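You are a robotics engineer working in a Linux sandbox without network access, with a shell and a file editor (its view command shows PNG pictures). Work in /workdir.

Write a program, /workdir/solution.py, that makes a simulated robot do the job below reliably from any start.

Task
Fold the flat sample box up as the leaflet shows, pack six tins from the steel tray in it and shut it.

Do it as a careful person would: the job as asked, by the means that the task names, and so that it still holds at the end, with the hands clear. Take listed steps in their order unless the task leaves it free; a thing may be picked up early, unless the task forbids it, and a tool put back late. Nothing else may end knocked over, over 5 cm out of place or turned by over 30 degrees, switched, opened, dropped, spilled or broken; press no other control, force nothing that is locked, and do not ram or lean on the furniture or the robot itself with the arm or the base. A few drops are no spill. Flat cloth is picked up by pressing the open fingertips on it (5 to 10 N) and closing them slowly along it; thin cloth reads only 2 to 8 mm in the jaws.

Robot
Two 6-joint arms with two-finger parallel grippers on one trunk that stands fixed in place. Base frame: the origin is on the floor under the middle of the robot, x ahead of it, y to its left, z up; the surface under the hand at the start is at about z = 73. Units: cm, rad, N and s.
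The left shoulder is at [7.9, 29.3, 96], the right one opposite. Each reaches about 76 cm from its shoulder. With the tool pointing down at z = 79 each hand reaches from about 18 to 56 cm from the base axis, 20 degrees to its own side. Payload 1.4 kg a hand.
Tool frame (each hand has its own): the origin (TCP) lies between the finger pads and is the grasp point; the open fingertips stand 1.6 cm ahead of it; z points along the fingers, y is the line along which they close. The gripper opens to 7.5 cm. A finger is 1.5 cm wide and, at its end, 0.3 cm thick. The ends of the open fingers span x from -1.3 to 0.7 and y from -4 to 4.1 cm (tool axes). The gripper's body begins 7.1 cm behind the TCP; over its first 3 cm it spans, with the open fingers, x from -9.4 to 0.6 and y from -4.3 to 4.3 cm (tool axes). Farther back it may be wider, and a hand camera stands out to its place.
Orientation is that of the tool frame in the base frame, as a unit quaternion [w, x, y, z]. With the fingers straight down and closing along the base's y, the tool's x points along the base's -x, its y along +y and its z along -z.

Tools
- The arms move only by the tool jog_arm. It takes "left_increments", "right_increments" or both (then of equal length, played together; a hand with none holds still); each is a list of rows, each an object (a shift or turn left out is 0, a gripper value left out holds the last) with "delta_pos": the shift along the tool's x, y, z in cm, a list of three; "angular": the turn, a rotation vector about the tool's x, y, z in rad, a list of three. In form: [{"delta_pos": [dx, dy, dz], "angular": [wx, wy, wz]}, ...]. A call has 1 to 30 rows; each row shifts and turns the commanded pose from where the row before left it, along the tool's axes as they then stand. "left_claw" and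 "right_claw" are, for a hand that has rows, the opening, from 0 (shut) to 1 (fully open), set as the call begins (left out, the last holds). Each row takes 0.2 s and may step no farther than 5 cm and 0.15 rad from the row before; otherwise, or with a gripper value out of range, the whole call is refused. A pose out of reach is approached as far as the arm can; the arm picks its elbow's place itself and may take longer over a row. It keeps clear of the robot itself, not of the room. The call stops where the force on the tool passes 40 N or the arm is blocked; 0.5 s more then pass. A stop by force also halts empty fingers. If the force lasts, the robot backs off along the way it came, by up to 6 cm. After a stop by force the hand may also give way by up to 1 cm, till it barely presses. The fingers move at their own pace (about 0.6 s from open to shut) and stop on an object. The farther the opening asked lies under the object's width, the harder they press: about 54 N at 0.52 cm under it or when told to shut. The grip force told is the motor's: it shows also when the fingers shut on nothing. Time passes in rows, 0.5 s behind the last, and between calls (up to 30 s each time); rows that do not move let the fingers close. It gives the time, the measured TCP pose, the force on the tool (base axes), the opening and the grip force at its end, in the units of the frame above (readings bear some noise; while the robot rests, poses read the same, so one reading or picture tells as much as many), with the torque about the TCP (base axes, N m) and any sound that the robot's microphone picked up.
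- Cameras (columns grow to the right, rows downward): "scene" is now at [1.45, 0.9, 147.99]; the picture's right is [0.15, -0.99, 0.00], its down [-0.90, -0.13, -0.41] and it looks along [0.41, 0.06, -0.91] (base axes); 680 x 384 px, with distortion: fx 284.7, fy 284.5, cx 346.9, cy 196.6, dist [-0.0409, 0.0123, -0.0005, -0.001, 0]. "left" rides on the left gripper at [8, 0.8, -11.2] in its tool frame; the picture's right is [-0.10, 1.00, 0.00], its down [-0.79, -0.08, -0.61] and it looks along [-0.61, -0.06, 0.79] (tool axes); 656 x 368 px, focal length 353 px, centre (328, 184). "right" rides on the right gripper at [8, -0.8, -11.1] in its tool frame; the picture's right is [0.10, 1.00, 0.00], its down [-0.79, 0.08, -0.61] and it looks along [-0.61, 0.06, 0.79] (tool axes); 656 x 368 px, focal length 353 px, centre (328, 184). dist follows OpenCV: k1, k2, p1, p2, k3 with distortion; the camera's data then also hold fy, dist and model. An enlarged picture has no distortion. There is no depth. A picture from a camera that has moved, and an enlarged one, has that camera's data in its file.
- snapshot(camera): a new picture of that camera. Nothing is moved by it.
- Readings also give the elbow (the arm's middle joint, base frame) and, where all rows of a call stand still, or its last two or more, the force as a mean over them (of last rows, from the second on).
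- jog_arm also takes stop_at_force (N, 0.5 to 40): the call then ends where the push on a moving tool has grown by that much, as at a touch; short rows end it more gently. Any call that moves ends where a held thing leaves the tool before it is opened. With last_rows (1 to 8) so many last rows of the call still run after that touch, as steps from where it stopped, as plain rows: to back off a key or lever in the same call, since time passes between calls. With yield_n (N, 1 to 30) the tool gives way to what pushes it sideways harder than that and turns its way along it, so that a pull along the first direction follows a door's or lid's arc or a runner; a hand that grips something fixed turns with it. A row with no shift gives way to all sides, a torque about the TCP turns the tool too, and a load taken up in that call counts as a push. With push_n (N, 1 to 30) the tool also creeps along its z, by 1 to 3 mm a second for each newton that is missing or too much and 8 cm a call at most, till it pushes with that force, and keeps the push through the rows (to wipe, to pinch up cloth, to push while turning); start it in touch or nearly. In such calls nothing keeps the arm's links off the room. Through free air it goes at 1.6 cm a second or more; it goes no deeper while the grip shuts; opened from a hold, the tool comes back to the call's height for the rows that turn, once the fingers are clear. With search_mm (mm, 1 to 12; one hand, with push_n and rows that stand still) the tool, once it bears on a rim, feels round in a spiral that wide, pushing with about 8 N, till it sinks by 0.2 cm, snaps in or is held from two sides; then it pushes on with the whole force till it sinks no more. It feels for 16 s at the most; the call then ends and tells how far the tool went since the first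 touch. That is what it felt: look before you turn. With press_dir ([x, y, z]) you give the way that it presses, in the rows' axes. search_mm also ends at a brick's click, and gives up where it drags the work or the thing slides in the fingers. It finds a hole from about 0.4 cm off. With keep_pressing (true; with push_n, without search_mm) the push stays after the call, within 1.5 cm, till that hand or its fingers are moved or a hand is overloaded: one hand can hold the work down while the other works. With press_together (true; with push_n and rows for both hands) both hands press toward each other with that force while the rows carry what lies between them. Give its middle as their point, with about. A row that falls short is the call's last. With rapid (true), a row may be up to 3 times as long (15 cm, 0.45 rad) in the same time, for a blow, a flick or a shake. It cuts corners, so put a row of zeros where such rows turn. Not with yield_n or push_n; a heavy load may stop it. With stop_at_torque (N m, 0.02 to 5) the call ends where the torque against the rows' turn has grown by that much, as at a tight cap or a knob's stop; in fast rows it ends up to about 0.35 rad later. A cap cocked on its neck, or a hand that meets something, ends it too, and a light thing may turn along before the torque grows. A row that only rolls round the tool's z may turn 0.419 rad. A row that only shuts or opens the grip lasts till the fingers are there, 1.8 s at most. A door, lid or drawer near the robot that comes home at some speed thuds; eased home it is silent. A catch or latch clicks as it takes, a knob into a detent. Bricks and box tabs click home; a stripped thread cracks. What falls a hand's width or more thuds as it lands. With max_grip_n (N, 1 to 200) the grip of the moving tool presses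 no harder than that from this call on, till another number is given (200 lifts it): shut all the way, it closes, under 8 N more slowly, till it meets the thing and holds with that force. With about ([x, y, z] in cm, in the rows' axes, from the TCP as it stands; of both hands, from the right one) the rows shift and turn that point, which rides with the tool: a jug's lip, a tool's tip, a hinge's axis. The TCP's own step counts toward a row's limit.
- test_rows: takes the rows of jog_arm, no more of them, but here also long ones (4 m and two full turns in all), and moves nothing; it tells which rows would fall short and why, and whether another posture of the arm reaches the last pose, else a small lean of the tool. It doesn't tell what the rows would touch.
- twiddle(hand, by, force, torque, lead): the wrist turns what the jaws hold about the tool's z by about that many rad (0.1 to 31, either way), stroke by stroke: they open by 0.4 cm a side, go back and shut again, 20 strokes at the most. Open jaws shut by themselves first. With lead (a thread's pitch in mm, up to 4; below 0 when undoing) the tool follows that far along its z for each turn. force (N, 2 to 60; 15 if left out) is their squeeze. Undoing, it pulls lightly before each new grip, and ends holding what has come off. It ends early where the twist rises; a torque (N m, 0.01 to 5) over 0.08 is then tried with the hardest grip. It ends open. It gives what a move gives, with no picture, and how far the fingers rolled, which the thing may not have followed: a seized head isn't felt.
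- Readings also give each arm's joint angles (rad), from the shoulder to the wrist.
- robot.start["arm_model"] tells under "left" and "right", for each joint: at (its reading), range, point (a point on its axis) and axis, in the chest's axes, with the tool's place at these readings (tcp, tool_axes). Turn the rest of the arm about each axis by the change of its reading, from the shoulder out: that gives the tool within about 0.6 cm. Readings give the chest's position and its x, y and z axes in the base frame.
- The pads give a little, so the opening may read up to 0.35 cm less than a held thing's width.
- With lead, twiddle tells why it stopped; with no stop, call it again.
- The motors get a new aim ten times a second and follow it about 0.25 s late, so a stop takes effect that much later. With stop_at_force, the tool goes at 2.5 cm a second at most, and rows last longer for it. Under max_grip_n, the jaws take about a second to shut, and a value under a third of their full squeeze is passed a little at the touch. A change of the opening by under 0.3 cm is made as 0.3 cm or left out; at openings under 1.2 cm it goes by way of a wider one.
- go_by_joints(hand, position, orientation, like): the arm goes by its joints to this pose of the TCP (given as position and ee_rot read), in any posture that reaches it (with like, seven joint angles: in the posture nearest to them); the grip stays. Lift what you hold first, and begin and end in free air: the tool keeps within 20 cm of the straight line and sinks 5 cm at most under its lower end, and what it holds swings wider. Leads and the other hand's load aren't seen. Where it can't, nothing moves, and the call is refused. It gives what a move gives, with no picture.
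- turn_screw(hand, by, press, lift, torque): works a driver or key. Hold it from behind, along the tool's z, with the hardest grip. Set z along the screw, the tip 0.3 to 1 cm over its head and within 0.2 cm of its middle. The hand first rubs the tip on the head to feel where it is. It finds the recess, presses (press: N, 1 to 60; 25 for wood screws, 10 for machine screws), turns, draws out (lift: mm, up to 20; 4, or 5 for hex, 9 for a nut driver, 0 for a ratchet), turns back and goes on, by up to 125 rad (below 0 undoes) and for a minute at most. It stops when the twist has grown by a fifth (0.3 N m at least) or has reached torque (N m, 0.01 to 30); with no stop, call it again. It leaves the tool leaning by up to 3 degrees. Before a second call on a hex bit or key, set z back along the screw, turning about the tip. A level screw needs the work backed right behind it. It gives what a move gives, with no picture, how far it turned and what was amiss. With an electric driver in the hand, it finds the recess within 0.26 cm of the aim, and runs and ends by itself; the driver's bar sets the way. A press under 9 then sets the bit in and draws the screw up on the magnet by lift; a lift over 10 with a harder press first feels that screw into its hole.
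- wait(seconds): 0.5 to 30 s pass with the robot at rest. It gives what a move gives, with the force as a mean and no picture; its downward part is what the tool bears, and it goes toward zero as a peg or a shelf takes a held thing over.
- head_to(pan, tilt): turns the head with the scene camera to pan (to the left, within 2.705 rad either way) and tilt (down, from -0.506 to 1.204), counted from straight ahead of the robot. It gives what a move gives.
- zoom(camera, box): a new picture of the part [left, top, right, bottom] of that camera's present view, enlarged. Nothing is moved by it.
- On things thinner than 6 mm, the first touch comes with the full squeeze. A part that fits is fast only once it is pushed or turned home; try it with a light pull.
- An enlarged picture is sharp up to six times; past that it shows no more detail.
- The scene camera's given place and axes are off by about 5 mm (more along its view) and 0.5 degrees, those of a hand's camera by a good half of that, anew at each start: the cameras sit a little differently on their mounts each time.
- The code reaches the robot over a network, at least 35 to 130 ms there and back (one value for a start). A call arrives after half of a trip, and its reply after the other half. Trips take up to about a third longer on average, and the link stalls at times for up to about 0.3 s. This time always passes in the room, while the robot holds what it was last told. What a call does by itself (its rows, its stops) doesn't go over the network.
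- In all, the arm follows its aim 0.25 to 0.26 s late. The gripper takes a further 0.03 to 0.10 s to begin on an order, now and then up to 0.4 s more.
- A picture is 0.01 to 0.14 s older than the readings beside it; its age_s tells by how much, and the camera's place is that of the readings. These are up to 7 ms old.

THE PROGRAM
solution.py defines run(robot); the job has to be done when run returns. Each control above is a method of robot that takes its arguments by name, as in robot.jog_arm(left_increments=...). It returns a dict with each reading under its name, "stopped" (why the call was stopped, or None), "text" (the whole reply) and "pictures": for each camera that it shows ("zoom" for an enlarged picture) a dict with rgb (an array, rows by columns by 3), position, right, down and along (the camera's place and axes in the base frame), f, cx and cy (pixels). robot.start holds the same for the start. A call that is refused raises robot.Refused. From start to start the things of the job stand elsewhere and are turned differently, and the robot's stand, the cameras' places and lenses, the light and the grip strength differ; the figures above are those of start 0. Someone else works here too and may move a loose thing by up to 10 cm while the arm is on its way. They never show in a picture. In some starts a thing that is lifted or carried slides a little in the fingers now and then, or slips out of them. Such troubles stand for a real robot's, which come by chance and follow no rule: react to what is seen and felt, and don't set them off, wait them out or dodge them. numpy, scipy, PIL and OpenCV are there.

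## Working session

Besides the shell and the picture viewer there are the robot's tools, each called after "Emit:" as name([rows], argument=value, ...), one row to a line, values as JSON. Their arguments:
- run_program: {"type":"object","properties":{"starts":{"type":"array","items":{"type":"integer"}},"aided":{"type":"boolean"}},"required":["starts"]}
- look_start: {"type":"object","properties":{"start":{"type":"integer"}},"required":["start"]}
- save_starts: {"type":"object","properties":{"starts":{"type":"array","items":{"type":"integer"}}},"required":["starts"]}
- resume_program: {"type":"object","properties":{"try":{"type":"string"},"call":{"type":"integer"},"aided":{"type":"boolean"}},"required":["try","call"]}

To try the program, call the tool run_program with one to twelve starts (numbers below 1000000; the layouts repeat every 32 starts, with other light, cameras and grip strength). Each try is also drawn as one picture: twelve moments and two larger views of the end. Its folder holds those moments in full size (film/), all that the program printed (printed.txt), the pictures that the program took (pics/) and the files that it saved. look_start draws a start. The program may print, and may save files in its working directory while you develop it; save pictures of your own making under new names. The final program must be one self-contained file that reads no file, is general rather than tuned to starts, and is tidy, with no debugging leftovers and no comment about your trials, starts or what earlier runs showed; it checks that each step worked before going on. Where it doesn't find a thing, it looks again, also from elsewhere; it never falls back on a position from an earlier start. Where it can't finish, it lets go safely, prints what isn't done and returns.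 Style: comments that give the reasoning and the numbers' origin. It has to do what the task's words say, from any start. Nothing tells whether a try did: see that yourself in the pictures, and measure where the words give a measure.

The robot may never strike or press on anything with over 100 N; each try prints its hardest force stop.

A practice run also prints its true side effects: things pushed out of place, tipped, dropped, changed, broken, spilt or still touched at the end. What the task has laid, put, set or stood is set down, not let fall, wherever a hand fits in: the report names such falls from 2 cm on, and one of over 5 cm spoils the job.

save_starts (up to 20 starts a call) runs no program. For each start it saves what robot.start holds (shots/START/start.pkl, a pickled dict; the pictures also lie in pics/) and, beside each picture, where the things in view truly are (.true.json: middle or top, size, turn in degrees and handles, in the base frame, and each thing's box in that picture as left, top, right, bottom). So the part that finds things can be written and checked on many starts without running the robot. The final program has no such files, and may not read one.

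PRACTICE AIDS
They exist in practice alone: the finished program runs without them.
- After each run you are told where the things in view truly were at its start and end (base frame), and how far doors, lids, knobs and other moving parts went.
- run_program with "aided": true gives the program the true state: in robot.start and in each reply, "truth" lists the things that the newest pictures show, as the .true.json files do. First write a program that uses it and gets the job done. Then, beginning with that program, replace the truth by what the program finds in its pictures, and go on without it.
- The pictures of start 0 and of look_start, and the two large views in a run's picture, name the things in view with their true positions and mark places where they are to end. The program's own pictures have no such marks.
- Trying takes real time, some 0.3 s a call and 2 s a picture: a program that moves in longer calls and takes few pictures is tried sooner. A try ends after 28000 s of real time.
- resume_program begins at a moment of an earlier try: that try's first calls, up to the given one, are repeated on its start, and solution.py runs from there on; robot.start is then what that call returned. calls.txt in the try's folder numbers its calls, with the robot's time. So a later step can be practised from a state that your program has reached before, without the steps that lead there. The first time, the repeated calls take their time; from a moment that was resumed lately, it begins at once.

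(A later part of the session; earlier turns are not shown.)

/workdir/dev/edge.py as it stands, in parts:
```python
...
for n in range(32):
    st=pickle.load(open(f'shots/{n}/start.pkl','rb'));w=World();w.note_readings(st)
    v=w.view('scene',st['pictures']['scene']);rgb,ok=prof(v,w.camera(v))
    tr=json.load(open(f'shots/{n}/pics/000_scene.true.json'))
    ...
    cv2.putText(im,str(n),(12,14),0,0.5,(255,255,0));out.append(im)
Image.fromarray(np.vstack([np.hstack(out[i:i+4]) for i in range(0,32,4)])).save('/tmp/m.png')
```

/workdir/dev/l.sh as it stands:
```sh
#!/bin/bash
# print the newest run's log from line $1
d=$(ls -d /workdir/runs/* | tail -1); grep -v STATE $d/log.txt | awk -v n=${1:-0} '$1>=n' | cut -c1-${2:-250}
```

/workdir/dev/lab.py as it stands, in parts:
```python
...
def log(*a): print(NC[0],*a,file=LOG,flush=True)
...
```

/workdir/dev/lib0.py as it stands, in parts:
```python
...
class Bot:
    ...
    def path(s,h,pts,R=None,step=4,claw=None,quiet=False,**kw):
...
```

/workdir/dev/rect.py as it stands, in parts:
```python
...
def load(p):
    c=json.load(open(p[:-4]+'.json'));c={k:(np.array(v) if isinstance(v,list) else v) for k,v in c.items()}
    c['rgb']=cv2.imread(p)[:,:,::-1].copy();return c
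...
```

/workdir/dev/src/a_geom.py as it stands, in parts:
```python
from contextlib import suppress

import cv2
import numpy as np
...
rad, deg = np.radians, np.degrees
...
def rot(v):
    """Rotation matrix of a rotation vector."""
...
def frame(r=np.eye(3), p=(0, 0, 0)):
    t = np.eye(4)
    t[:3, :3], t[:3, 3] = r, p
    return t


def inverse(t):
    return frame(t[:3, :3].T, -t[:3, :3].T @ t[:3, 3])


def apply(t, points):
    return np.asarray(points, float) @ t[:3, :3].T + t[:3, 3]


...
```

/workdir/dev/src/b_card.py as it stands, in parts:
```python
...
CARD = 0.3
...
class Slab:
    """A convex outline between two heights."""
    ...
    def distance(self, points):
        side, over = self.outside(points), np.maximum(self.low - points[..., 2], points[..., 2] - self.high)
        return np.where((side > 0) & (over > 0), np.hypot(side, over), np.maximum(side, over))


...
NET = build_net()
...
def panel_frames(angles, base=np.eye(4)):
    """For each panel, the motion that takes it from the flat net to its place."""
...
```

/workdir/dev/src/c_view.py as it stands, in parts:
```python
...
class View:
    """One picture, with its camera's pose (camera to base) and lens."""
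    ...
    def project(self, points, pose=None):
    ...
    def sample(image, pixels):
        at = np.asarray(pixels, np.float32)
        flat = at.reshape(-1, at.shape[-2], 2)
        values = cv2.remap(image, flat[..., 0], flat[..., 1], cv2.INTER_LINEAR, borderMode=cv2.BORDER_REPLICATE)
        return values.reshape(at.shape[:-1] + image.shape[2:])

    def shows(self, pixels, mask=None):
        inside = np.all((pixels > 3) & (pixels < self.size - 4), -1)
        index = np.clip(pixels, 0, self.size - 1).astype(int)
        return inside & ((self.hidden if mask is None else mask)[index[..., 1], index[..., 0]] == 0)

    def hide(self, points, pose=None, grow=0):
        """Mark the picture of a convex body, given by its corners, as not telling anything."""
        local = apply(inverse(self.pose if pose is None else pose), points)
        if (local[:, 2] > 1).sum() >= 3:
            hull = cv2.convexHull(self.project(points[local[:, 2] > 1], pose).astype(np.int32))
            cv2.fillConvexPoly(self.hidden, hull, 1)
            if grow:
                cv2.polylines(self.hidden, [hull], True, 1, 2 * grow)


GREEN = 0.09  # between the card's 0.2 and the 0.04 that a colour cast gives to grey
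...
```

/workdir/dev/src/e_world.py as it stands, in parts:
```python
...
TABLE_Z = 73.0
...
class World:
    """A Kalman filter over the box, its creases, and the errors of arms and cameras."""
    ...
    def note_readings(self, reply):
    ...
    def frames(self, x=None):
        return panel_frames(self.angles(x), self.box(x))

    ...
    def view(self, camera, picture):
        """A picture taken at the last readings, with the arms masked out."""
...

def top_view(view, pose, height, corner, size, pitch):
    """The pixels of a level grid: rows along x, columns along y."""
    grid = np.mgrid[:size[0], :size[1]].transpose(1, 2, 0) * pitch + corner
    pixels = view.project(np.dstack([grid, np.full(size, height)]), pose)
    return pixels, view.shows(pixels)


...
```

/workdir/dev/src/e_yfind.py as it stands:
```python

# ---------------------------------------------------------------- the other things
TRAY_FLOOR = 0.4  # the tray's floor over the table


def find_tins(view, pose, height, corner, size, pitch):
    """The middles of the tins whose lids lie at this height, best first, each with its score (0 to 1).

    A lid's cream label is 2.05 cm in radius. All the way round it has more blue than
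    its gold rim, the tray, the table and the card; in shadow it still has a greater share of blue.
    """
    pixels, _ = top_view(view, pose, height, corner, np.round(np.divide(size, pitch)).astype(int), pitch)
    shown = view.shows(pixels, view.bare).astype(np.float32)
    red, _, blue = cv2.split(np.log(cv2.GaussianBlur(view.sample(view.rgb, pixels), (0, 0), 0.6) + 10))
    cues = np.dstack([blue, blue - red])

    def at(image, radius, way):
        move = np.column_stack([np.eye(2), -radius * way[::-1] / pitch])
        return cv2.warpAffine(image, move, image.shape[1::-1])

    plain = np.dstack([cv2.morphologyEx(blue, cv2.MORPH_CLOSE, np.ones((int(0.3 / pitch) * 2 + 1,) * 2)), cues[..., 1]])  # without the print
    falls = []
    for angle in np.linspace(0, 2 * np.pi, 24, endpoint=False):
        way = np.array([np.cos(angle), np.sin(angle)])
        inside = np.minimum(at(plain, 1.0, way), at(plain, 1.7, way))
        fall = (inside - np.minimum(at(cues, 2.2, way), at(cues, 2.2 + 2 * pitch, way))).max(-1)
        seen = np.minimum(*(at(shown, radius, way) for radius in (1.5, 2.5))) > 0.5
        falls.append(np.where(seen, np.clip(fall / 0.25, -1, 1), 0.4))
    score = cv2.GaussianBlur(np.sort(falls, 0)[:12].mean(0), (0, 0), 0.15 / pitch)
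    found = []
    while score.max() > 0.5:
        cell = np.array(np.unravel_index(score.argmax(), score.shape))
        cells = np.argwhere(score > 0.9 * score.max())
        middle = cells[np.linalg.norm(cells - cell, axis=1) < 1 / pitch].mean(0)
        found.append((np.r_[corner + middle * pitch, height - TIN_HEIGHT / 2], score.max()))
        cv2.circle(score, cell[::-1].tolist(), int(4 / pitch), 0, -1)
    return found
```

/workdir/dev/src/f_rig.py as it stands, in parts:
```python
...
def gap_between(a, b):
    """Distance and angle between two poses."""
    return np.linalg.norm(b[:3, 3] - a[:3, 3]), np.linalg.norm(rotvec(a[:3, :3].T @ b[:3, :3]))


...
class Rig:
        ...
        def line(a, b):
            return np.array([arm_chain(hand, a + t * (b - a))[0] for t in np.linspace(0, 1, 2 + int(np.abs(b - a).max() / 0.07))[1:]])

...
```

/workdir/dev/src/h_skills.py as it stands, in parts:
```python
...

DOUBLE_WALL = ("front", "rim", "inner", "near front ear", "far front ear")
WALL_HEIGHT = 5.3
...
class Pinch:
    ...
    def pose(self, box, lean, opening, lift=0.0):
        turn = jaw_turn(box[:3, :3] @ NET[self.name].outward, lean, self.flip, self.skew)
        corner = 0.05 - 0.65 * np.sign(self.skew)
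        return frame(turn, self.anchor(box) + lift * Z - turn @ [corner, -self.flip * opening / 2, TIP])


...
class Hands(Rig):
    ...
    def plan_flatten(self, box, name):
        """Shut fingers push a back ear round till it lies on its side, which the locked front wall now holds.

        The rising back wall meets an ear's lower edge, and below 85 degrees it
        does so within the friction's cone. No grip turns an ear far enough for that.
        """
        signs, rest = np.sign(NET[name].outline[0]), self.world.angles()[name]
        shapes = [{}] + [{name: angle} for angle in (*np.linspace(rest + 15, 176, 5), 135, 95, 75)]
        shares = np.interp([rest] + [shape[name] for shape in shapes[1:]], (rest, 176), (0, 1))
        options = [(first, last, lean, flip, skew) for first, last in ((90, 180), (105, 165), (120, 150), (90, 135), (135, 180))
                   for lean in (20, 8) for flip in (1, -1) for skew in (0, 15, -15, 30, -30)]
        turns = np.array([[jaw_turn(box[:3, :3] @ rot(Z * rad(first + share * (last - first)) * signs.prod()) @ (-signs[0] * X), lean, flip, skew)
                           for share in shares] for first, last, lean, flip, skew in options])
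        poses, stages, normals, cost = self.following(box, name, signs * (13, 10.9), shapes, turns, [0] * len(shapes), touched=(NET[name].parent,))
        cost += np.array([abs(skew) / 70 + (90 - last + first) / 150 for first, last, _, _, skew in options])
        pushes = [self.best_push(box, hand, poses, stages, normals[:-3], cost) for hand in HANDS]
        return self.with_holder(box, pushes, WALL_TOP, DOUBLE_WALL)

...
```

```bash
cd /workdir; cp -r dev/src dev/src_bak_054; dev/l.sh 748 260 | sed "s/ front ear/F/g;s/ back ear/B/g;s/'//g;s/: /=/g;s/, / /g;s/rim=86.5 *//;s/inner=92.6 *//;s/ M .* w .*//" | cut -c1-150
```

```text
748 r tip -3.1,-21.3,6.3 z 0.49,0.68,-0.54 e -0.6,-0.1,0.3 F -0,-2,1
749 r tip -2.4,-15.4,10.8 z 0.50,0.69,-0.53 e -0.5,-0.2,-0.1 F 2,-6,-3
750 PEEK 39.1,-25.0,3.0 {front=89.4 lid=2.2 near wing=92.7 flap=46.7 back=54.8 far wing=94.2}
751 r tip -2.5,-10.9,13.2 z 0.50,0.68,-0.53 e -0.4,-0.2,-0.1 F 2,-6,-2
752 PEEK 39.1,-25.0,3.0 {front=89.4 lid=3.8 near wing=92.7 flap=46.7 back=75.3 nearB=90.0}
753 r tip -2.4,-5.9,13.6 z 0.51,0.67,-0.55 e -0.2,-0.2,-0.0 F 2,-6,-1
754 PEEK 39.1,-25.0,3.0 {front=89.5 lid=14.3 near wing=92.7 flap=46.7 back=90.5 nearB=90.1}
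755 r tip -2.4,-3.5,12.4 z 0.50,0.60,-0.62 e -0.1,-0.2,-0.0 F 2,-5,-1
756 PEEK 39.1,-25.0,3.0 {front=89.4 lid=32.4 near wing=92.7 flap=46.7 nearB=90.1 back=90.5}
757 r tip -2.4,-1.8,11.2 z 0.50,0.56,-0.66 e 0.0,-0.4,0.1 F 4,-5,-1
758 PEEK 39.1,-25.0,3.0 {rim=86.6 front=89.4 lid=47.0 near wing=92.7 flap=46.7 nearB=90.1 back=90.5}
759 l tip 0.1,13.3,7.1 z -0.03,-0.66,-0.75 e -0.1,0.0,-0.1 F 5,-6,-3
760 PEEK 39.1,-25.0,3.0 {lid=47.0 near wing=92.7 rim=86.6 front=89.4 flap=46.7 nearB=90.1 back=90.5}
761 r tip -2.6,-0.5,9.7 z 0.50,0.52,-0.70 e -0.1,-0.2,0.3 F -0,-2,4
762 PEEK 39.0,-24.8,2.0 {lid=59.2 near wing=92.7 flap=46.7 front=89.4 near=89.0 nearB=90.1}
763 l tip -2.1,12.7,7.9 z 0.26,-0.18,-0.95 e 0.0,0.1,0.0 F -1,-0,-1
764 LOOK before tuck True 13/20 box 38.5,-25.0,-0.0,-0.0,0.0,2.9 true 39.0,-24.8,2.0 {front=(90 89.4) rim=(87 86.5) inner=(92 92.6) back=(91 90.5) lid
764 MARK before tuck
765 l tip -2.1,10.0,8.1 z 0.26,-0.17,-0.95 e 0.0,-0.1,0.2 F -4,8,-0
766 l tip -2.2,9.3,7.8 z 0.26,-0.14,-0.96 e 0.0,0.7,-0.1 F -5,13,-1
767 l tip -2.2,9.2,7.8 z 0.25,-0.14,-0.96 e -0.0,1.3,-0.4 F -5,12,-1
768 PEEK 39.0,-24.8,2.0 {lid=59.3 flap=54.2 near wing=92.7 front=89.4 near=89.0 nearB=90.1 back=90.4}
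769 l tip -2.2,8.5,6.9 z 0.25,-0.14,-0.96 e -0.1,2.0,-0.7 F -7,17,-2
770 PEEK 39.0,-24.8,2.0 {lid=59.5 flap=71.4 front=89.4 near wing=92.7 near=89.0 nearB=90.1 back=90.2}
771 l tip -2.2,7.0,6.5 z 0.26,-0.17,-0.95 e -0.2,1.9,-0.8 F 7,-8,-1
772 PEEK 39.0,-24.8,2.0 {lid=60.1 flap=95.4 front=89.4 near wing=92.7 nearB=90.1 near=89.0 back=89.6}
773 l tip -2.2,6.5,6.3 z 0.26,-0.17,-0.95 e -0.2,1.9,-0.8 F -6,16,-2
774 PEEK 39.0,-24.8,2.0 {lid=59.8 flap=101.3 front=89.4 near wing=92.7 nearB=90.1 near=89.0 back=89.8}
776 r tip -2.4,-0.2,9.3 z 0.50,0.50,-0.71 e 0.1,-0.1,0.6 F -0,-7,8
776 l tip -2.1,6.5,5.9 z 0.26,-0.16,-0.95 e -0.2,2.0,-0.8 F -4,13,-3
777 PEEK 39.2,-24.8,2.0 {flap=104.7 lid=62.2 front=89.4 near wing=92.7 near=89.0 back=90.5}
778 r tip -2.4,-0.1,8.5 z 0.51,0.47,-0.72 e 0.3,-0.0,0.7 F -2,-5,9
778 l tip -2.2,6.7,5.8 z 0.25,-0.15,-0.96 e -0.2,2.2,-0.9 F -5,14,-3
779 PEEK 39.2,-24.8,2.0 {flap=102.7 lid=69.4 front=89.4 near wing=92.7 near=89.0 back=89.2}
780 r tip -2.3,-0.1,7.4 z 0.50,0.43,-0.75 e 0.5,-0.2,0.5 F -2,-6,9
780 l tip -2.2,6.4,5.7 z 0.25,-0.17,-0.95 e -0.3,2.2,-1.1 F -3,11,-5
781 PEEK 39.2,-24.9,2.0 {flap=102.0 lid=80.9 front=89.4 near wing=92.7 near=89.0 back=86.3}
782 r tip -2.4,-0.1,7.5 z 0.50,0.43,-0.75 e 0.6,-0.4,0.3 F 4,-2,2
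783 PEEK 39.2,-25.0,2.0 {flap=101.6 lid=80.8 front=89.4 near wing=92.7 near=89.0 back=86.3}
785 l tip -2.1,10.3,8.8 z 0.26,-0.17,-0.95 e 0.1,-0.1,-0.0 F 5,-8,0
786 PEEK 39.2,-25.0,2.0 {lid=81.0 flap=92.2 near wing=92.6 front=89.4 near=89.0 back=86.3}
787 r tip -2.7,0.4,7.1 z 0.49,0.44,-0.75 e 0.4,-0.3,0.4 F 3,-2,1
788 PEEK 39.0,-24.7,1.0 {lid=83.5 flap=92.0 near wing=92.6 near=89.0 front=89.4 back=86.6}
789 r tip -2.7,0.7,5.7 z 0.50,0.44,-0.75 e 0.2,-0.2,0.4 F 0,-2,4
790 PEEK 39.0,-24.7,1.0 {lid=92.1 near wing=92.6 near=89.2 front=89.4 flap=87.8 back=88.2 far=89.2}
790 MARK down
791 r tip -2.9,0.5,8.6 z 0.49,0.44,-0.75 e -0.4,-0.1,-0.0 F -0,1,-4
792 PEEK 39.0,-24.7,1.0 {lid=92.8 front=89.4 near wing=92.6 flap=86.9 near=89.3 back=87.8 far=89.3}
793 r tip -2.9,-4.5,17.6 z 0.49,0.44,-0.75 e -0.3,-0.1,-0.0 F 0,-1,-3
794 PEEK 39.0,-24.7,1.0 {front=89.4 flap=86.9 lid=92.8 near wing=92.6 near=89.3 back=87.8 far=89.3}
```

View /workdir/runs/054_start10/film.png

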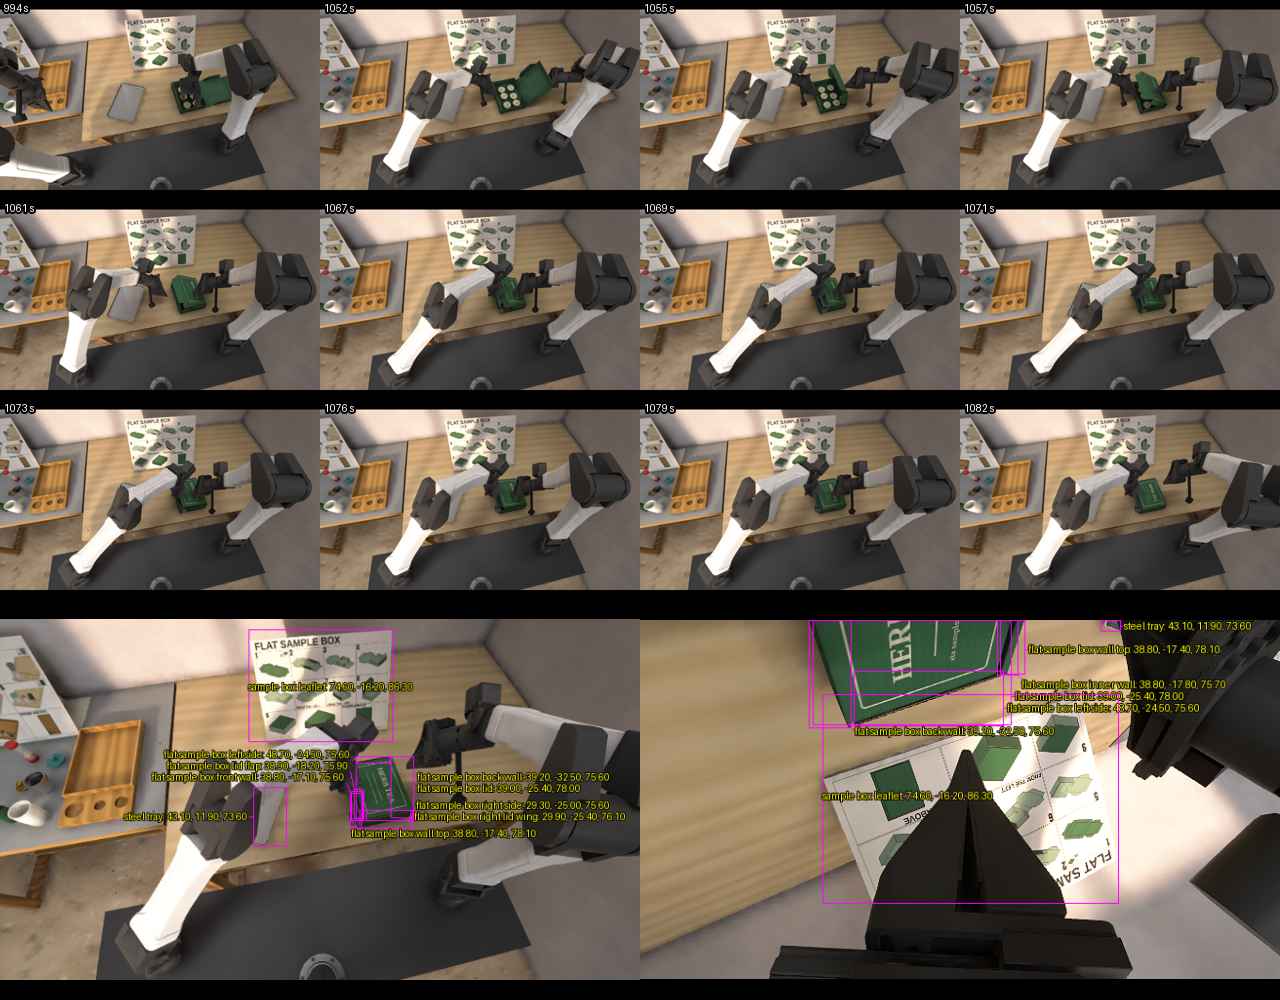

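```bash
cd /workdir
cat dev/edge.py dev/load.py; cat > dev/t.py <<'EOF'
import sys;sys.path.insert(0,'dev')
from load import *
ims=[]
for n in range(32):
    st=pickle.load(open(f'shots/{n}/start.pkl','rb'));v=View('scene',st['pictures']['scene'])
    px,sh=top_view(v,v.pose,73,np.array([10.,-90]),(110,190),0.8)
    im=(v.sample(v.rgb,px)*sh[...,None]).astype(np.uint8)[::-1,::-1].copy()
    for y in(-60,0,40): cv2.line(im,(int(189-(y+90)/0.8),0),(int(189-(y+90)/0.8),109),(255,0,0),1)
    cv2.putText(im,str(n),(2,12),0,0.45,(255,255,0),1);ims.append(im)
ims+=[ims[0]*0]*4
cv2.imwrite('/tmp/m.png',np.vstack([np.hstack(ims[i:i+6]) for i in range(0,36,6)])[...,::-1].repeat(1,0))
EOF
python3 dev/t.py
```

```text
import sys;sys.path.insert(0,'dev')
from load import *
from PIL import Image
def prof(v,pose):
    pitch=0.25;corner=np.array([12.,-60.])
    px,shown=top_view(v,pose,TABLE_Z,corner,(150,380),pitch)
    rgb=v.sample(v.rgb,px);green=v.sample(v.excess,px)/v.sample(v.level,px)>0.05
    return rgb,shown&~green
out=[]
for n in range(32):
    st=pickle.load(open(f'shots/{n}/start.pkl','rb'));w=World();w.note_readings(st)
    v=w.view('scene',st['pictures']['scene']);rgb,ok=prof(v,w.camera(v))
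    tr=json.load(open(f'shots/{n}/pics/000_scene.true.json'))
    tr=tr if isinstance(tr,list) else tr['things']
    b=[t for t in tr if t['name']=='flat sample box'][0]
    L=np.log(rgb+8);d=np.linalg.norm(L[4:]-L[:-4],axis=2);g=ok[4:]&ok[:-4]
    sc=(np.minimum(d,0.35)*g).sum(1)/np.maximum(g.sum(1),60)/0.35
    xs=12+0.25*(np.arange(len(sc))+2)
    pk=[(xs[i],round(sc[i],2)) for i in range(3,len(sc)-3) if sc[i]==sc[i-3:i+4].max() and sc[i]>0.35]
    print(n,np.round(b['centre'][:2],0),round((b['yaw']+360)%360-180),[(float(a),float(c)) for a,c in pk])
    im=np.ascontiguousarray(rgb[::-1,::-1].clip(0,255).astype(np.uint8))
    for x in (20,30,40): cv2.line(im,(0,int(149-(x-12)*4)),(8,int(149-(x-12)*4)),(255,0,0))
    cv2.putText(im,str(n),(12,14),0,0.5,(255,255,0));out.append(im)
Image.fromarray(np.vstack([np.hstack(out[i:i+4]) for i in range(0,32,4)])).save('/tmp/m.png')
import pickle,sys,glob,time,json
exec(''.join(open(f).read() for f in sorted(glob.glob('/workdir/dev/src/*.py'))))
np.set_printoptions(precision=2,suppress=True,linewidth=220)
def draw(w,view,x=None):
    im=np.clip(255*(view.rgb/255)**0.7,0,255).astype(np.uint8)[:,:,::-1].copy()
    idx,px,n=visible_cuts(view,w.camera(view,x),w.frames(x))
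    o=find_edges(view,px,n,np.full(len(px),3.))
    for p,k in zip(px,o): cv2.circle(im,(int(round(p[0])),int(round(p[1]))),1,(0,0,255) if not abs(k)<1.5 else (255,255,0),-1)
    im[view.hidden>0]//=2
    return im
```

View /tmp/m.png

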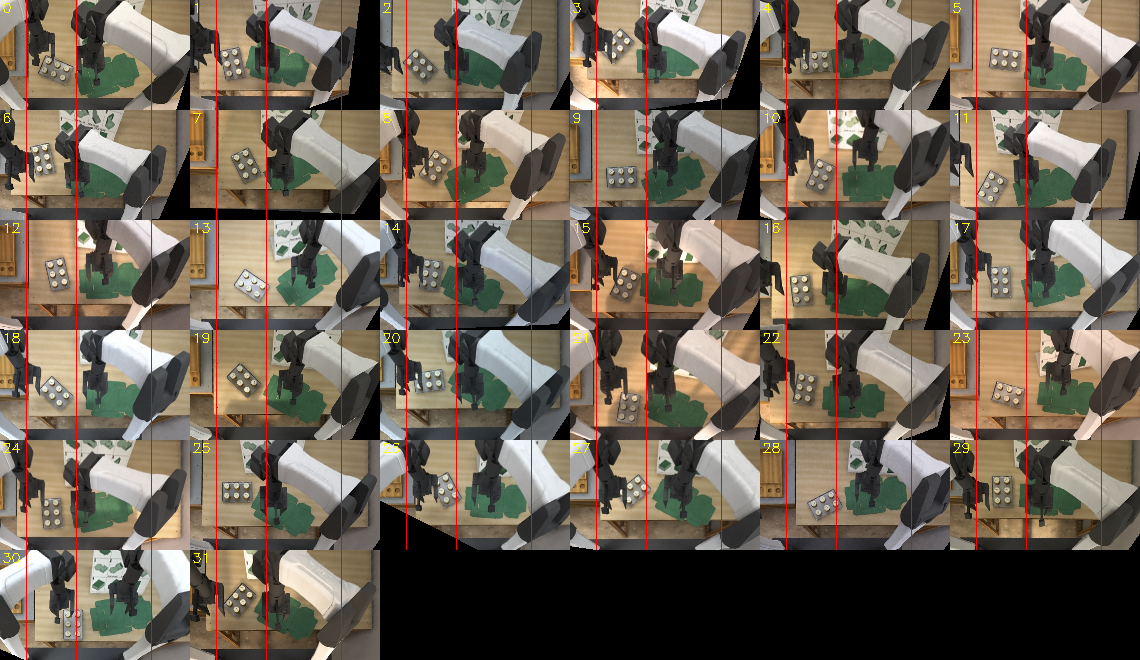

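```bash
cd /workdir; grep -h "heard\|click" runs/04[3-4]*/log.txt | head -3 | cut -c1-200; grep -h "crease(s,'rim'\|crease(s,'near'\|crease(s,'far'" dev/e1*.py dev/e9*.py | sort | uniq | cut -c1-150; grep -h "free" runs/041*/log.txt | sed -E "s/'(far|near)[a-z ]*': \([^)]*\),? ?//g" | cut -c1-170; grep -h "PLAN" runs/041*/log.txt | cut -c1-150
python3 - <<'EOF'
p='dev/src/e_world.py';t=open(p).read()
a=t.index('def top_view(');t=t[:a].rstrip()+'\n';open(p,'w').write(t)
p='dev/src/e_yfind.py';t=open(p).read()
t=t.replace('''TRAY_FLOOR = 0.4  # the tray's floor over the table
''','''TRAY_FLOOR = 0.4  # the tray's floor over the table
TRAY_SLOTS = 7.57 * np.array([[u, v, 0] for u in (-1, 0, 1) for v in (-0.5, 0.5)])  # where its tins stand


def top_view(view, pose, height, corner, size, pitch):
    """The pixels of a level grid (rows along x, columns along y), and the grid's points."""
    cells = np.round(np.divide(size, pitch)).astype(int)
    grid = np.dstack([np.mgrid[:cells[0], :cells[1]].transpose(1, 2, 0) * pitch + corner, np.full(cells, height)])
    return view.project(grid, pose), grid


def find_box(view, pose, angles, near, turns):
    """The box's pose by its green shape, anywhere on the table, and how well that shape fits (up to 1).

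    Standing panels are drawn as they would look at the pose near; turns are degrees from it.
    """
    pitch, half, eye = 0.5, 80, pose[:3, 3]
    pixels, grid = top_view(view, pose, TABLE_Z, (-30, -110), (150, 200), pitch)
    evidence = (np.where(view.green(pixels), 1, -1) * view.shows(pixels)).astype(np.float32)
    best = (-np.inf,)
    for turn in turns:
        box, shape = near @ frame(rot(Z * rad(turn))), np.zeros((2 * half + 1,) * 2, np.float32)
        for name, place in panel_frames(angles, box).items():
            corners = apply(place, np.insert(NET[name].outline, 2, CARD, 1))
            corners = eye + (corners - eye) * (TABLE_Z - eye[2]) / (corners[:, 2:] - eye[2])
            cv2.fillConvexPoly(shape, np.round((corners - box[:3, 3])[:, 1::-1] / pitch + half).astype(np.int32), 1)
        shape = 2 * shape - cv2.dilate(shape, np.ones((9, 9)))  # with a band of table round it
        score = cv2.matchTemplate(evidence, shape, cv2.TM_CCORR) / np.abs(shape).sum()
        row, column = np.unravel_index(score.argmax(), score.shape)
        best = max(best, (score.max(), turn, frame(box[:3, :3], grid[row + half, column + half])), key=lambda option: option[0])
    return best[2], best[0]


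def find_table_edge(view, pose, box):
    """The table's front edge: the last line short of the box at which the picture changes all along.

    Where the robot's own plate hides that edge, the plate's outline is found, which is on the safe side.
    """
    pixels, grid = top_view(view, pose, TABLE_Z, (12, -50), (box[0, 3] - 19, 75), 0.25)
    colour, plain = np.log(view.sample(view.rgb, pixels) + 8), view.shows(pixels) & ~view.green(pixels)
    both = plain[4:] & plain[:-4]
    change = (np.minimum(np.linalg.norm(colour[4:] - colour[:-4], axis=2) / 0.35, 1) * both).sum(1) / np.maximum(both.sum(1), 60)
    return grid[np.flatnonzero(change > 0.85 * change.max())[-1], 0, 0] + 0.25


def find_standing(view, pose, frames):
    """What stands behind the box, as the leaflet does: whatever is there that is not of the wood's colour.

    Each is given as a block over all of the table that it hides, as high as the leaflet (27 cm).
    """
    pitch, middle = 0.5, frames["floor"][:3, 3]
    pixels, grid = top_view(view, pose, TABLE_Z, middle[:2] + [4, -38], (36, 76), pitch)
    red, _, blue = cv2.split(np.log(cv2.GaussianBlur(view.sample(view.rgb, pixels), (0, 0), 1) + 10))
    card = np.min([NET[name].distance(apply(inverse(place), grid)) for name, place in frames.items()], 0)
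    shown = view.shows(pixels) & (card > 1)
    wood = np.median((blue - red)[shown & (card < 4)])
    other = cv2.morphologyEx((shown & (blue - red > wood + 0.16)).astype(np.uint8), cv2.MORPH_OPEN, np.ones((3, 3)))
    count, labels = cv2.connectedComponents(other)
    patches = [(grid[labels == k][:, :2], view.green(pixels)[labels == k].mean()) for k in range(1, count)]
    # The tray and the floor beside the table are pale too, but bear no green pictures of the box.
    return [Slab(cv2.convexHull(points.astype(np.float32))[:, 0], TABLE_Z, TABLE_Z + 27)
            for points, green in patches if len(points) * pitch ** 2 > 30 and green > 0.03]


def find_tray(tins, last=None):
    """The tray's pose by the rows that its tins stand in, and how many of them do; of equal ones, that nearest the last."""
    options = []
    for a, b in permutations(tins, 2):
        if abs(np.linalg.norm(b - a) - 7.57) < 0.6:
            for yaw, slot in product(np.arctan2(*(b - a)[1::-1]) + np.array([0, np.pi / 2]), TRAY_SLOTS):
                tray = frame(rot(Z * yaw), a - rot(Z * yaw) @ slot)
                misses = cdist(apply(tray, TRAY_SLOTS), tins).min(1)
                moved = 0 if last is None else cdist(apply(tray, TRAY_SLOTS), apply(last, TRAY_SLOTS)).min(1).mean()
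                options.append((np.sum(misses < 0.9), -moved - misses[misses < 0.9].mean(), tray))
    count, _, tray = max(options, key=lambda option: option[:2], default=(0, 0, last))
    return tray, count
''')
t=t.replace("pixels, _ = top_view(view, pose, height, corner, np.round(np.divide(size, pitch)).astype(int), pitch)","pixels, _ = top_view(view, pose, height, corner, size, pitch)")
t=t.replace("# ---------------------------------------------------------------- the other things","# ---------------------------------------------------------------- finding things")
open(p,'w').write(t)
p='dev/src/c_view.py';t=open(p).read()
t=t.replace('''    def hide(self''','''    def green(self, pixels):
        return self.sample(self.excess, pixels) > GREEN * self.sample(self.level, pixels)

    def hide(self''')
open(p,'w').write(t)
p='dev/src/a_geom.py';t=open(p).read()
t=t.replace("from contextlib import suppress\n","from contextlib import suppress\nfrom itertools import permutations, product\n")
open(p,'w').write(t)
EOF
cat > dev/t.py <<'EOF'
import sys;sys.path.insert(0,'dev')
from load import *
E={k:e for e,ks in {20:(0,11,16,21,24),25:(1,2,5,8,9,10,15,17,22,30),30:(6,12,13,14,18,19,23,25,26,28),35:(3,4,7,20,27,29,31)}.items() for k in ks}
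ims=[];out=[]
for n in range(32):
    st=pickle.load(open(f'shots/{n}/start.pkl','rb'));w=World();w.note_readings(st);v=w.view('scene',st['pictures']['scene'])
    tr=json.load(open(f'shots/{n}/pics/000_scene.true.json'));tr=tr if isinstance(tr,list) else tr['things']
    b=[t for t in tr if t['name']=='flat sample box'][0];t0=time.time()
    B,sc=find_box(v,v.pose,{},frame(p=[42,-20,73]),range(-180,180,4));t1=time.time()-t0
    Bt=frame(rot(Z*rad(b['yaw']+180)),[*b['centre'][:2],73])
    e=find_table_edge(v,v.pose,Bt);S=find_standing(v,v.pose,panel_frames({},Bt))
    out.append('%d box %.1f %.0f s%.2f edge %.1f/%d'%(n,gap_between(B,Bt)[0],deg(gap_between(B,Bt)[1]),sc,e,E[n]))
    px,_=top_view(v,v.pose,73,(10,-90),(88,152),0.8)
    im=(v.sample(v.rgb,px)*(0.4+0.6*v.shows(px))[...,None]).astype(np.uint8)
    for s in S: cv2.polylines(im,[((s.outline-[10,-90])[:,::-1]/0.8).astype(np.int32)],True,(255,0,0))
    im=im[::-1,::-1].copy();cv2.putText(im,str(n),(2,12),0,0.45,(255,255,0),1);ims.append(im)
print(' | '.join(out),t1)
ims+=[ims[0]*0]*4
cv2.imwrite('/tmp/m.png',np.vstack([np.hstack(ims[i:i+6]) for i in range(0,36,6)])[...,::-1])
EOF
python3 dev/t.py
```

```text
442 TEXT ['heard: click, click']
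    crease(s,'rim',5.34,15,98,(2.7,-2.7))
    crease(s,'rim',5.34,21,130,(0,1.5,-1.5))
356 LOOK free True 50/54 box 39.1,-23.9,-0.0,0.0,0.0,3.2 true 39.6,-24.6,3.0 {'rim': (8, 7.2), 'inner': (4, 3.3), }
368 LOOK free True 49/53 box 39.1,-25.0,-0.0,0.0,0.0,2.8 true 39.5,-25.7,3.0 {'rim': (13, 12.7), 'inner': (4, 3.8), }
390 LOOK free True 51/57 box 38.9,-25.4,0.0,0.0,-0.0,3.1 true 39.5,-25.6,3.0 {'front': (42, 41.7), 'rim': (16, 16.2), 'inner': (6, 6.4), }
403 LOOK free True 33/34 box 38.7,-25.1,-0.0,0.0,0.0,3.2 true 39.4,-25.5,3.0 {'front': (37, 37.4), 'rim': (43, 42.5), 'inner': (8, 7.6), }
433 LOOK free True 16/24 box 38.5,-25.2,-0.0,-0.0,0.0,3.3 true 39.1,-25.1,3.0 {'front': (90, 89.7), 'rim': (73, 72.9), 'inner': (106, 105.9), }
436 LOOK free True 127/134 box 38.2,-25.0,-0.0,0.0,-0.0,4.4 true 39.1,-25.1,3.0 {'front': (90, None), 'rim': (73, None), 'inner': (106, None), }
337 PLAN rim ('right', -2.7, 1, -12, np.float64(1.8), '-2,7,1,6,7,10,14,7,21,22,7,31,30,7,42')
356 PLAN rim ('right', -2.7, 1, -12, np.float64(1.7), '2,7,11,12,7,28,22,7,41,32,6,54,42,6,67')
368 PLAN scoop left -0.6 0.00,-0.57,-0.82 -1.00,0.00,-0.00 0.00,-0.57,-0.82 hold -0.6,-4.8,1.9 0.00,-0.00,-1.00
391 PLAN bend right 0.4 0.00,-0.43,-0.90 -1.00,0.00,-0.00 0.00,-0.03,-1.00 hold 0.0,0.0,0.0 0.00,0.00,1.00
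403 PLAN roll left -0.9 0.37,-0.62,-0.69 -0.93,-0.25,-0.28 0.37,-0.11,-0.92 hold 0.3,-4.8,2.0 0.23,0.12,-0.97
0 box 0.7 1 s0.32 edge 19.5/20 | 1 box 1.5 1 s0.22 edge 25.8/25 | 2 box 4.7 124 s0.11 edge 24.5/25 | 3 box 3.1 82 s0.08 edge 35.0/35 | 4 box 0.4 0 s0.17 edge 34.2/35 | 5 box 0.6 1 s0.17 edge 24.8/25 | 6 box 2.8 110 s0.13 edge 29.5/30 | 7 box 3.8 49 s0.08 edge 34.8/35 | 8 box 0.7 2 s0.37 edge 24.8/25 | 9 box 1.1 2 s0.40 edge 25.5/25 | 10 box 0.8 1 s0.44 edge 25.2/25 | 11 box 0.6 1 s0.30 edge 20.0/20 | 12 box 1.6 2 s0.18 edge 30.8/30 | 13 box 0.6 1 s0.34 edge 29.0/30 | 14 box 1.4 1 s0.31 edge 30.2/30 | 15 box 0.2 2 s0.40 edge 24.0/25 | 16 box 0.2 0 s0.24 edge 19.0/20 | 17 box 0.7 2 s0.16 edge 25.0/25 | 18 box 5.5 112 s0.19 edge 29.2/30 | 19 box 1.6 1 s0.35 edge 30.8/30 | 20 box 1.0 1 s0.14 edge 35.0/35 | 21 box 1.8 2 s0.31 edge 20.5/20 | 22 box 0.6 0 s0.31 edge 24.2/25 | 23 box 0.6 2 s0.30 edge 28.8/30 | 24 box 1.0 1 s0.18 edge 20.0/20 | 25 box 0.9 1 s0.27 edge 29.0/30 | 26 box 0.7 0 s0.16 edge 30.0/30 | 27 box 1.1 0 s0.24 edge 33.8/35 | 28 box 0.6 2 s0.22 edge 30.0/30 | 29 box 1.1 3 s0.12 edge 35.2/35 | 30 box 0.7 1 s0.43 edge 24.8/25 | 31 box 0.8 1 s0.18 edge 34.0/35 0.16479134559631348
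numpy/_core/fromnumeric.py:3860: RuntimeWarning: Mean of empty slice.
  return _methods._mean(a, axis=axis, dtype=dtype,
numpy/_core/_methods.py:144: RuntimeWarning: invalid value encountered in divide
  ret = ret.dtype.type(ret / rcount)
```

View /tmp/m.png

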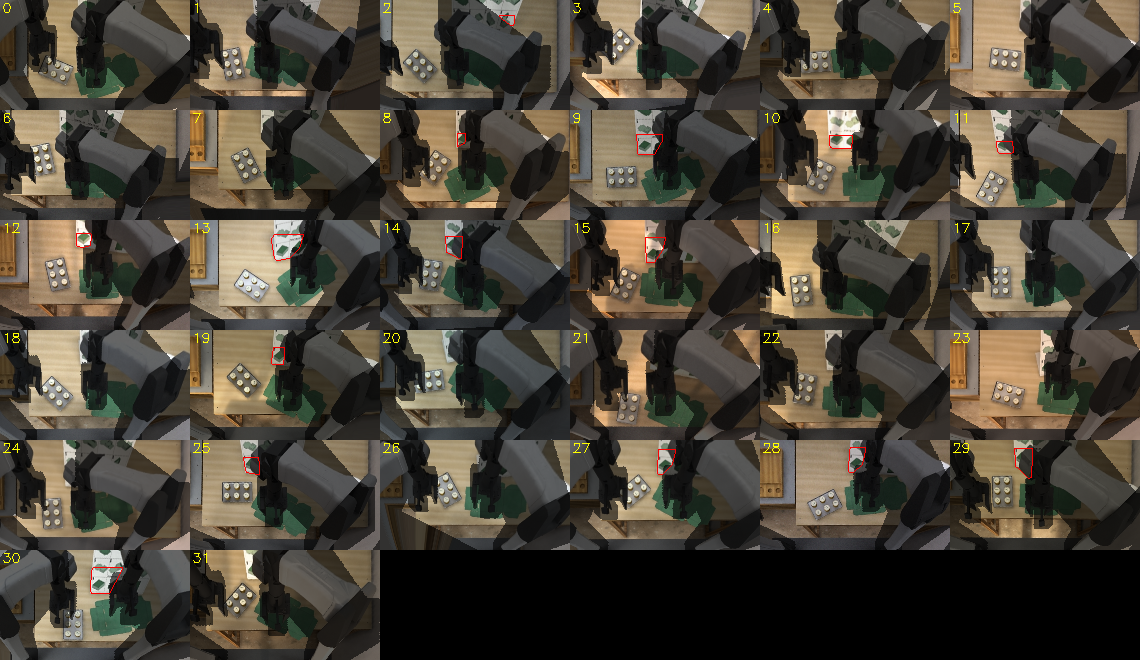

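```bash
cd /workdir; grep -n "'near'\|'far'" dev/e[6-9]*.py dev/e1[0-4].py | grep -v "ear'\]" | cut -c1-190 | head -12; for r in runs/03[0-9]*; do grep -h "PLAN near \|PLAN far \|free" $r/log.txt | grep -v "ear (\|ear right\|ear left" | sed -E "s/box [^ ]* true [^ ]*//;s/'(far|near) (front|back) ear': \([^)]*\),? ?//g" | cut -c1-130 | head -7 | sed "s/^/${r:5:3} /"; done | head -30
```

```text
dev/e8.py:9:    name='far';L=4.97;d=2.1
dev/e8.py:13:    s.move(h,pp(-2.0,7.5,1.5)[0],opening=7.5);see(s,h,'near')
dev/e9.py:6:        cycle(s,h,'far',4.97)
dev/e9.py:7:        if w.angles()['far']>86: break
dev/e13.py:35:    overbend(s,'near','B');PEEK[0]=lambda k:k>=20
031 220 LOOK free True 70/73  {'far': (64, 64.2), 'near': (70, 70.6), }
031 249 LOOK free True 87/89  {'far': (64, None), 'near': (65, 64.6), }
031 277 LOOK free True 58/58  {'far': (62, 62.0), 'near': (65, None), }
031 305 LOOK free True 99/100  {'far': (62, 62.0), 'near': (65, None), }
032 297 LOOK free True 74/84  {'far': (62, 62.0), 'near': (64, None), }
032 310 LOOK free True 44/46  {'far': (69, 69.1), 'near': (62, 62.1), }
032 321 LOOK free True 46/46  {'rim': (8, 7.5), 'far': (70, 70.4), 'near': (62, 62.1), }
032 332 LOOK free True 46/46  {'rim': (8, 8.0), 'far': (70, 70.4), 'near': (62, 62.1), }
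032 343 LOOK free True 46/47  {'rim': (8, 8.7), 'far': (70, 70.4), 'near': (62, 62.1), }
032 354 LOOK free True 45/47  {'rim': (10, 9.4), 'far': (70, 70.4), 'near': (62, 62.1), }
032 365 LOOK free True 47/47  {'rim': (16, 16.3), 'inner': (2, 2.1), 'far': (70, 70.4), 'near': (63, 62.1), }
034 192 PLAN far right 1 0 5.414397931717345
034 202 LOOK free True 46/46  {'far': (73, 72.7), 'near': (70, 70.6), }
034 212 LOOK free True 48/49  {'far': (73, 72.6), 'near': (72, 71.9)}
035 192 PLAN far right 1 0 5.414397931717345
035 213 LOOK free True 59/61  {'far': (86, 86.3), 'near': (70, 70.5), }
035 235 LOOK free True 80/83  {'far': (86, 86.1), 'near': (78, 78.8)}
036 254 LOOK free True 96/102  {'far': (86, 86.0), 'near': (79, 79.5)}
036 265 LOOK free True 62/62  {'rim': (6, 5.9), 'inner': (4, 3.9), 'far': (86, 86.0), 'near': (79, 79.4)}
036 277 LOOK free True 60/60  {'rim': (7, 7.3), 'inner': (14, 13.5), 'far': (86, 86.0), 'near': (79, 79.4)}
037 304 LOOK free True 39/41  {'rim': (8, 7.3), 'inner': (14, 13.5), 'far': (86, None), 'near': (79, None)}
037 328 LOOK free True 68/69  {'rim': (8, 7.3), 'inner': (14, 13.5), 'far': (86, 86.3), 'near': (76, 76.0), }
037 351 LOOK free True 60/89  {'rim': (8, 7.3), 'inner': (14, 13.5), 'far': (86, None), 'near': (76, None), }
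037 374 LOOK free True 64/75  {'rim': (8, 7.4), 'inner': (14, 13.5), 'far': (78, None), 'near': (76, None), }
039 297 LOOK free True 88/92  {'rim': (7, 7.3), 'inner': (14, 13.5), 'far': (86, 85.5), 'near': (80, None)}
039 320 LOOK free True 75/94  {'rim': (7, 7.3), 'inner': (14, 13.5), 'far': (86, None), 'near': (80, None)}
039 341 LOOK free True 55/63  {'rim': (7, 7.3), 'inner': (14, 13.5), 'far': (80, None), 'near': (80, 79.7), }
039 364 LOOK free True 79/99  {'rim': (7, 7.4), 'inner': (14, 13.5), 'far': (80, None), 'near': (80, None), }
039 382 LOOK free True 79/97  {'rim': (7, 7.4), 'inner': (14, 13.5), 'far': (80, None), 'near': (68, None), }
```

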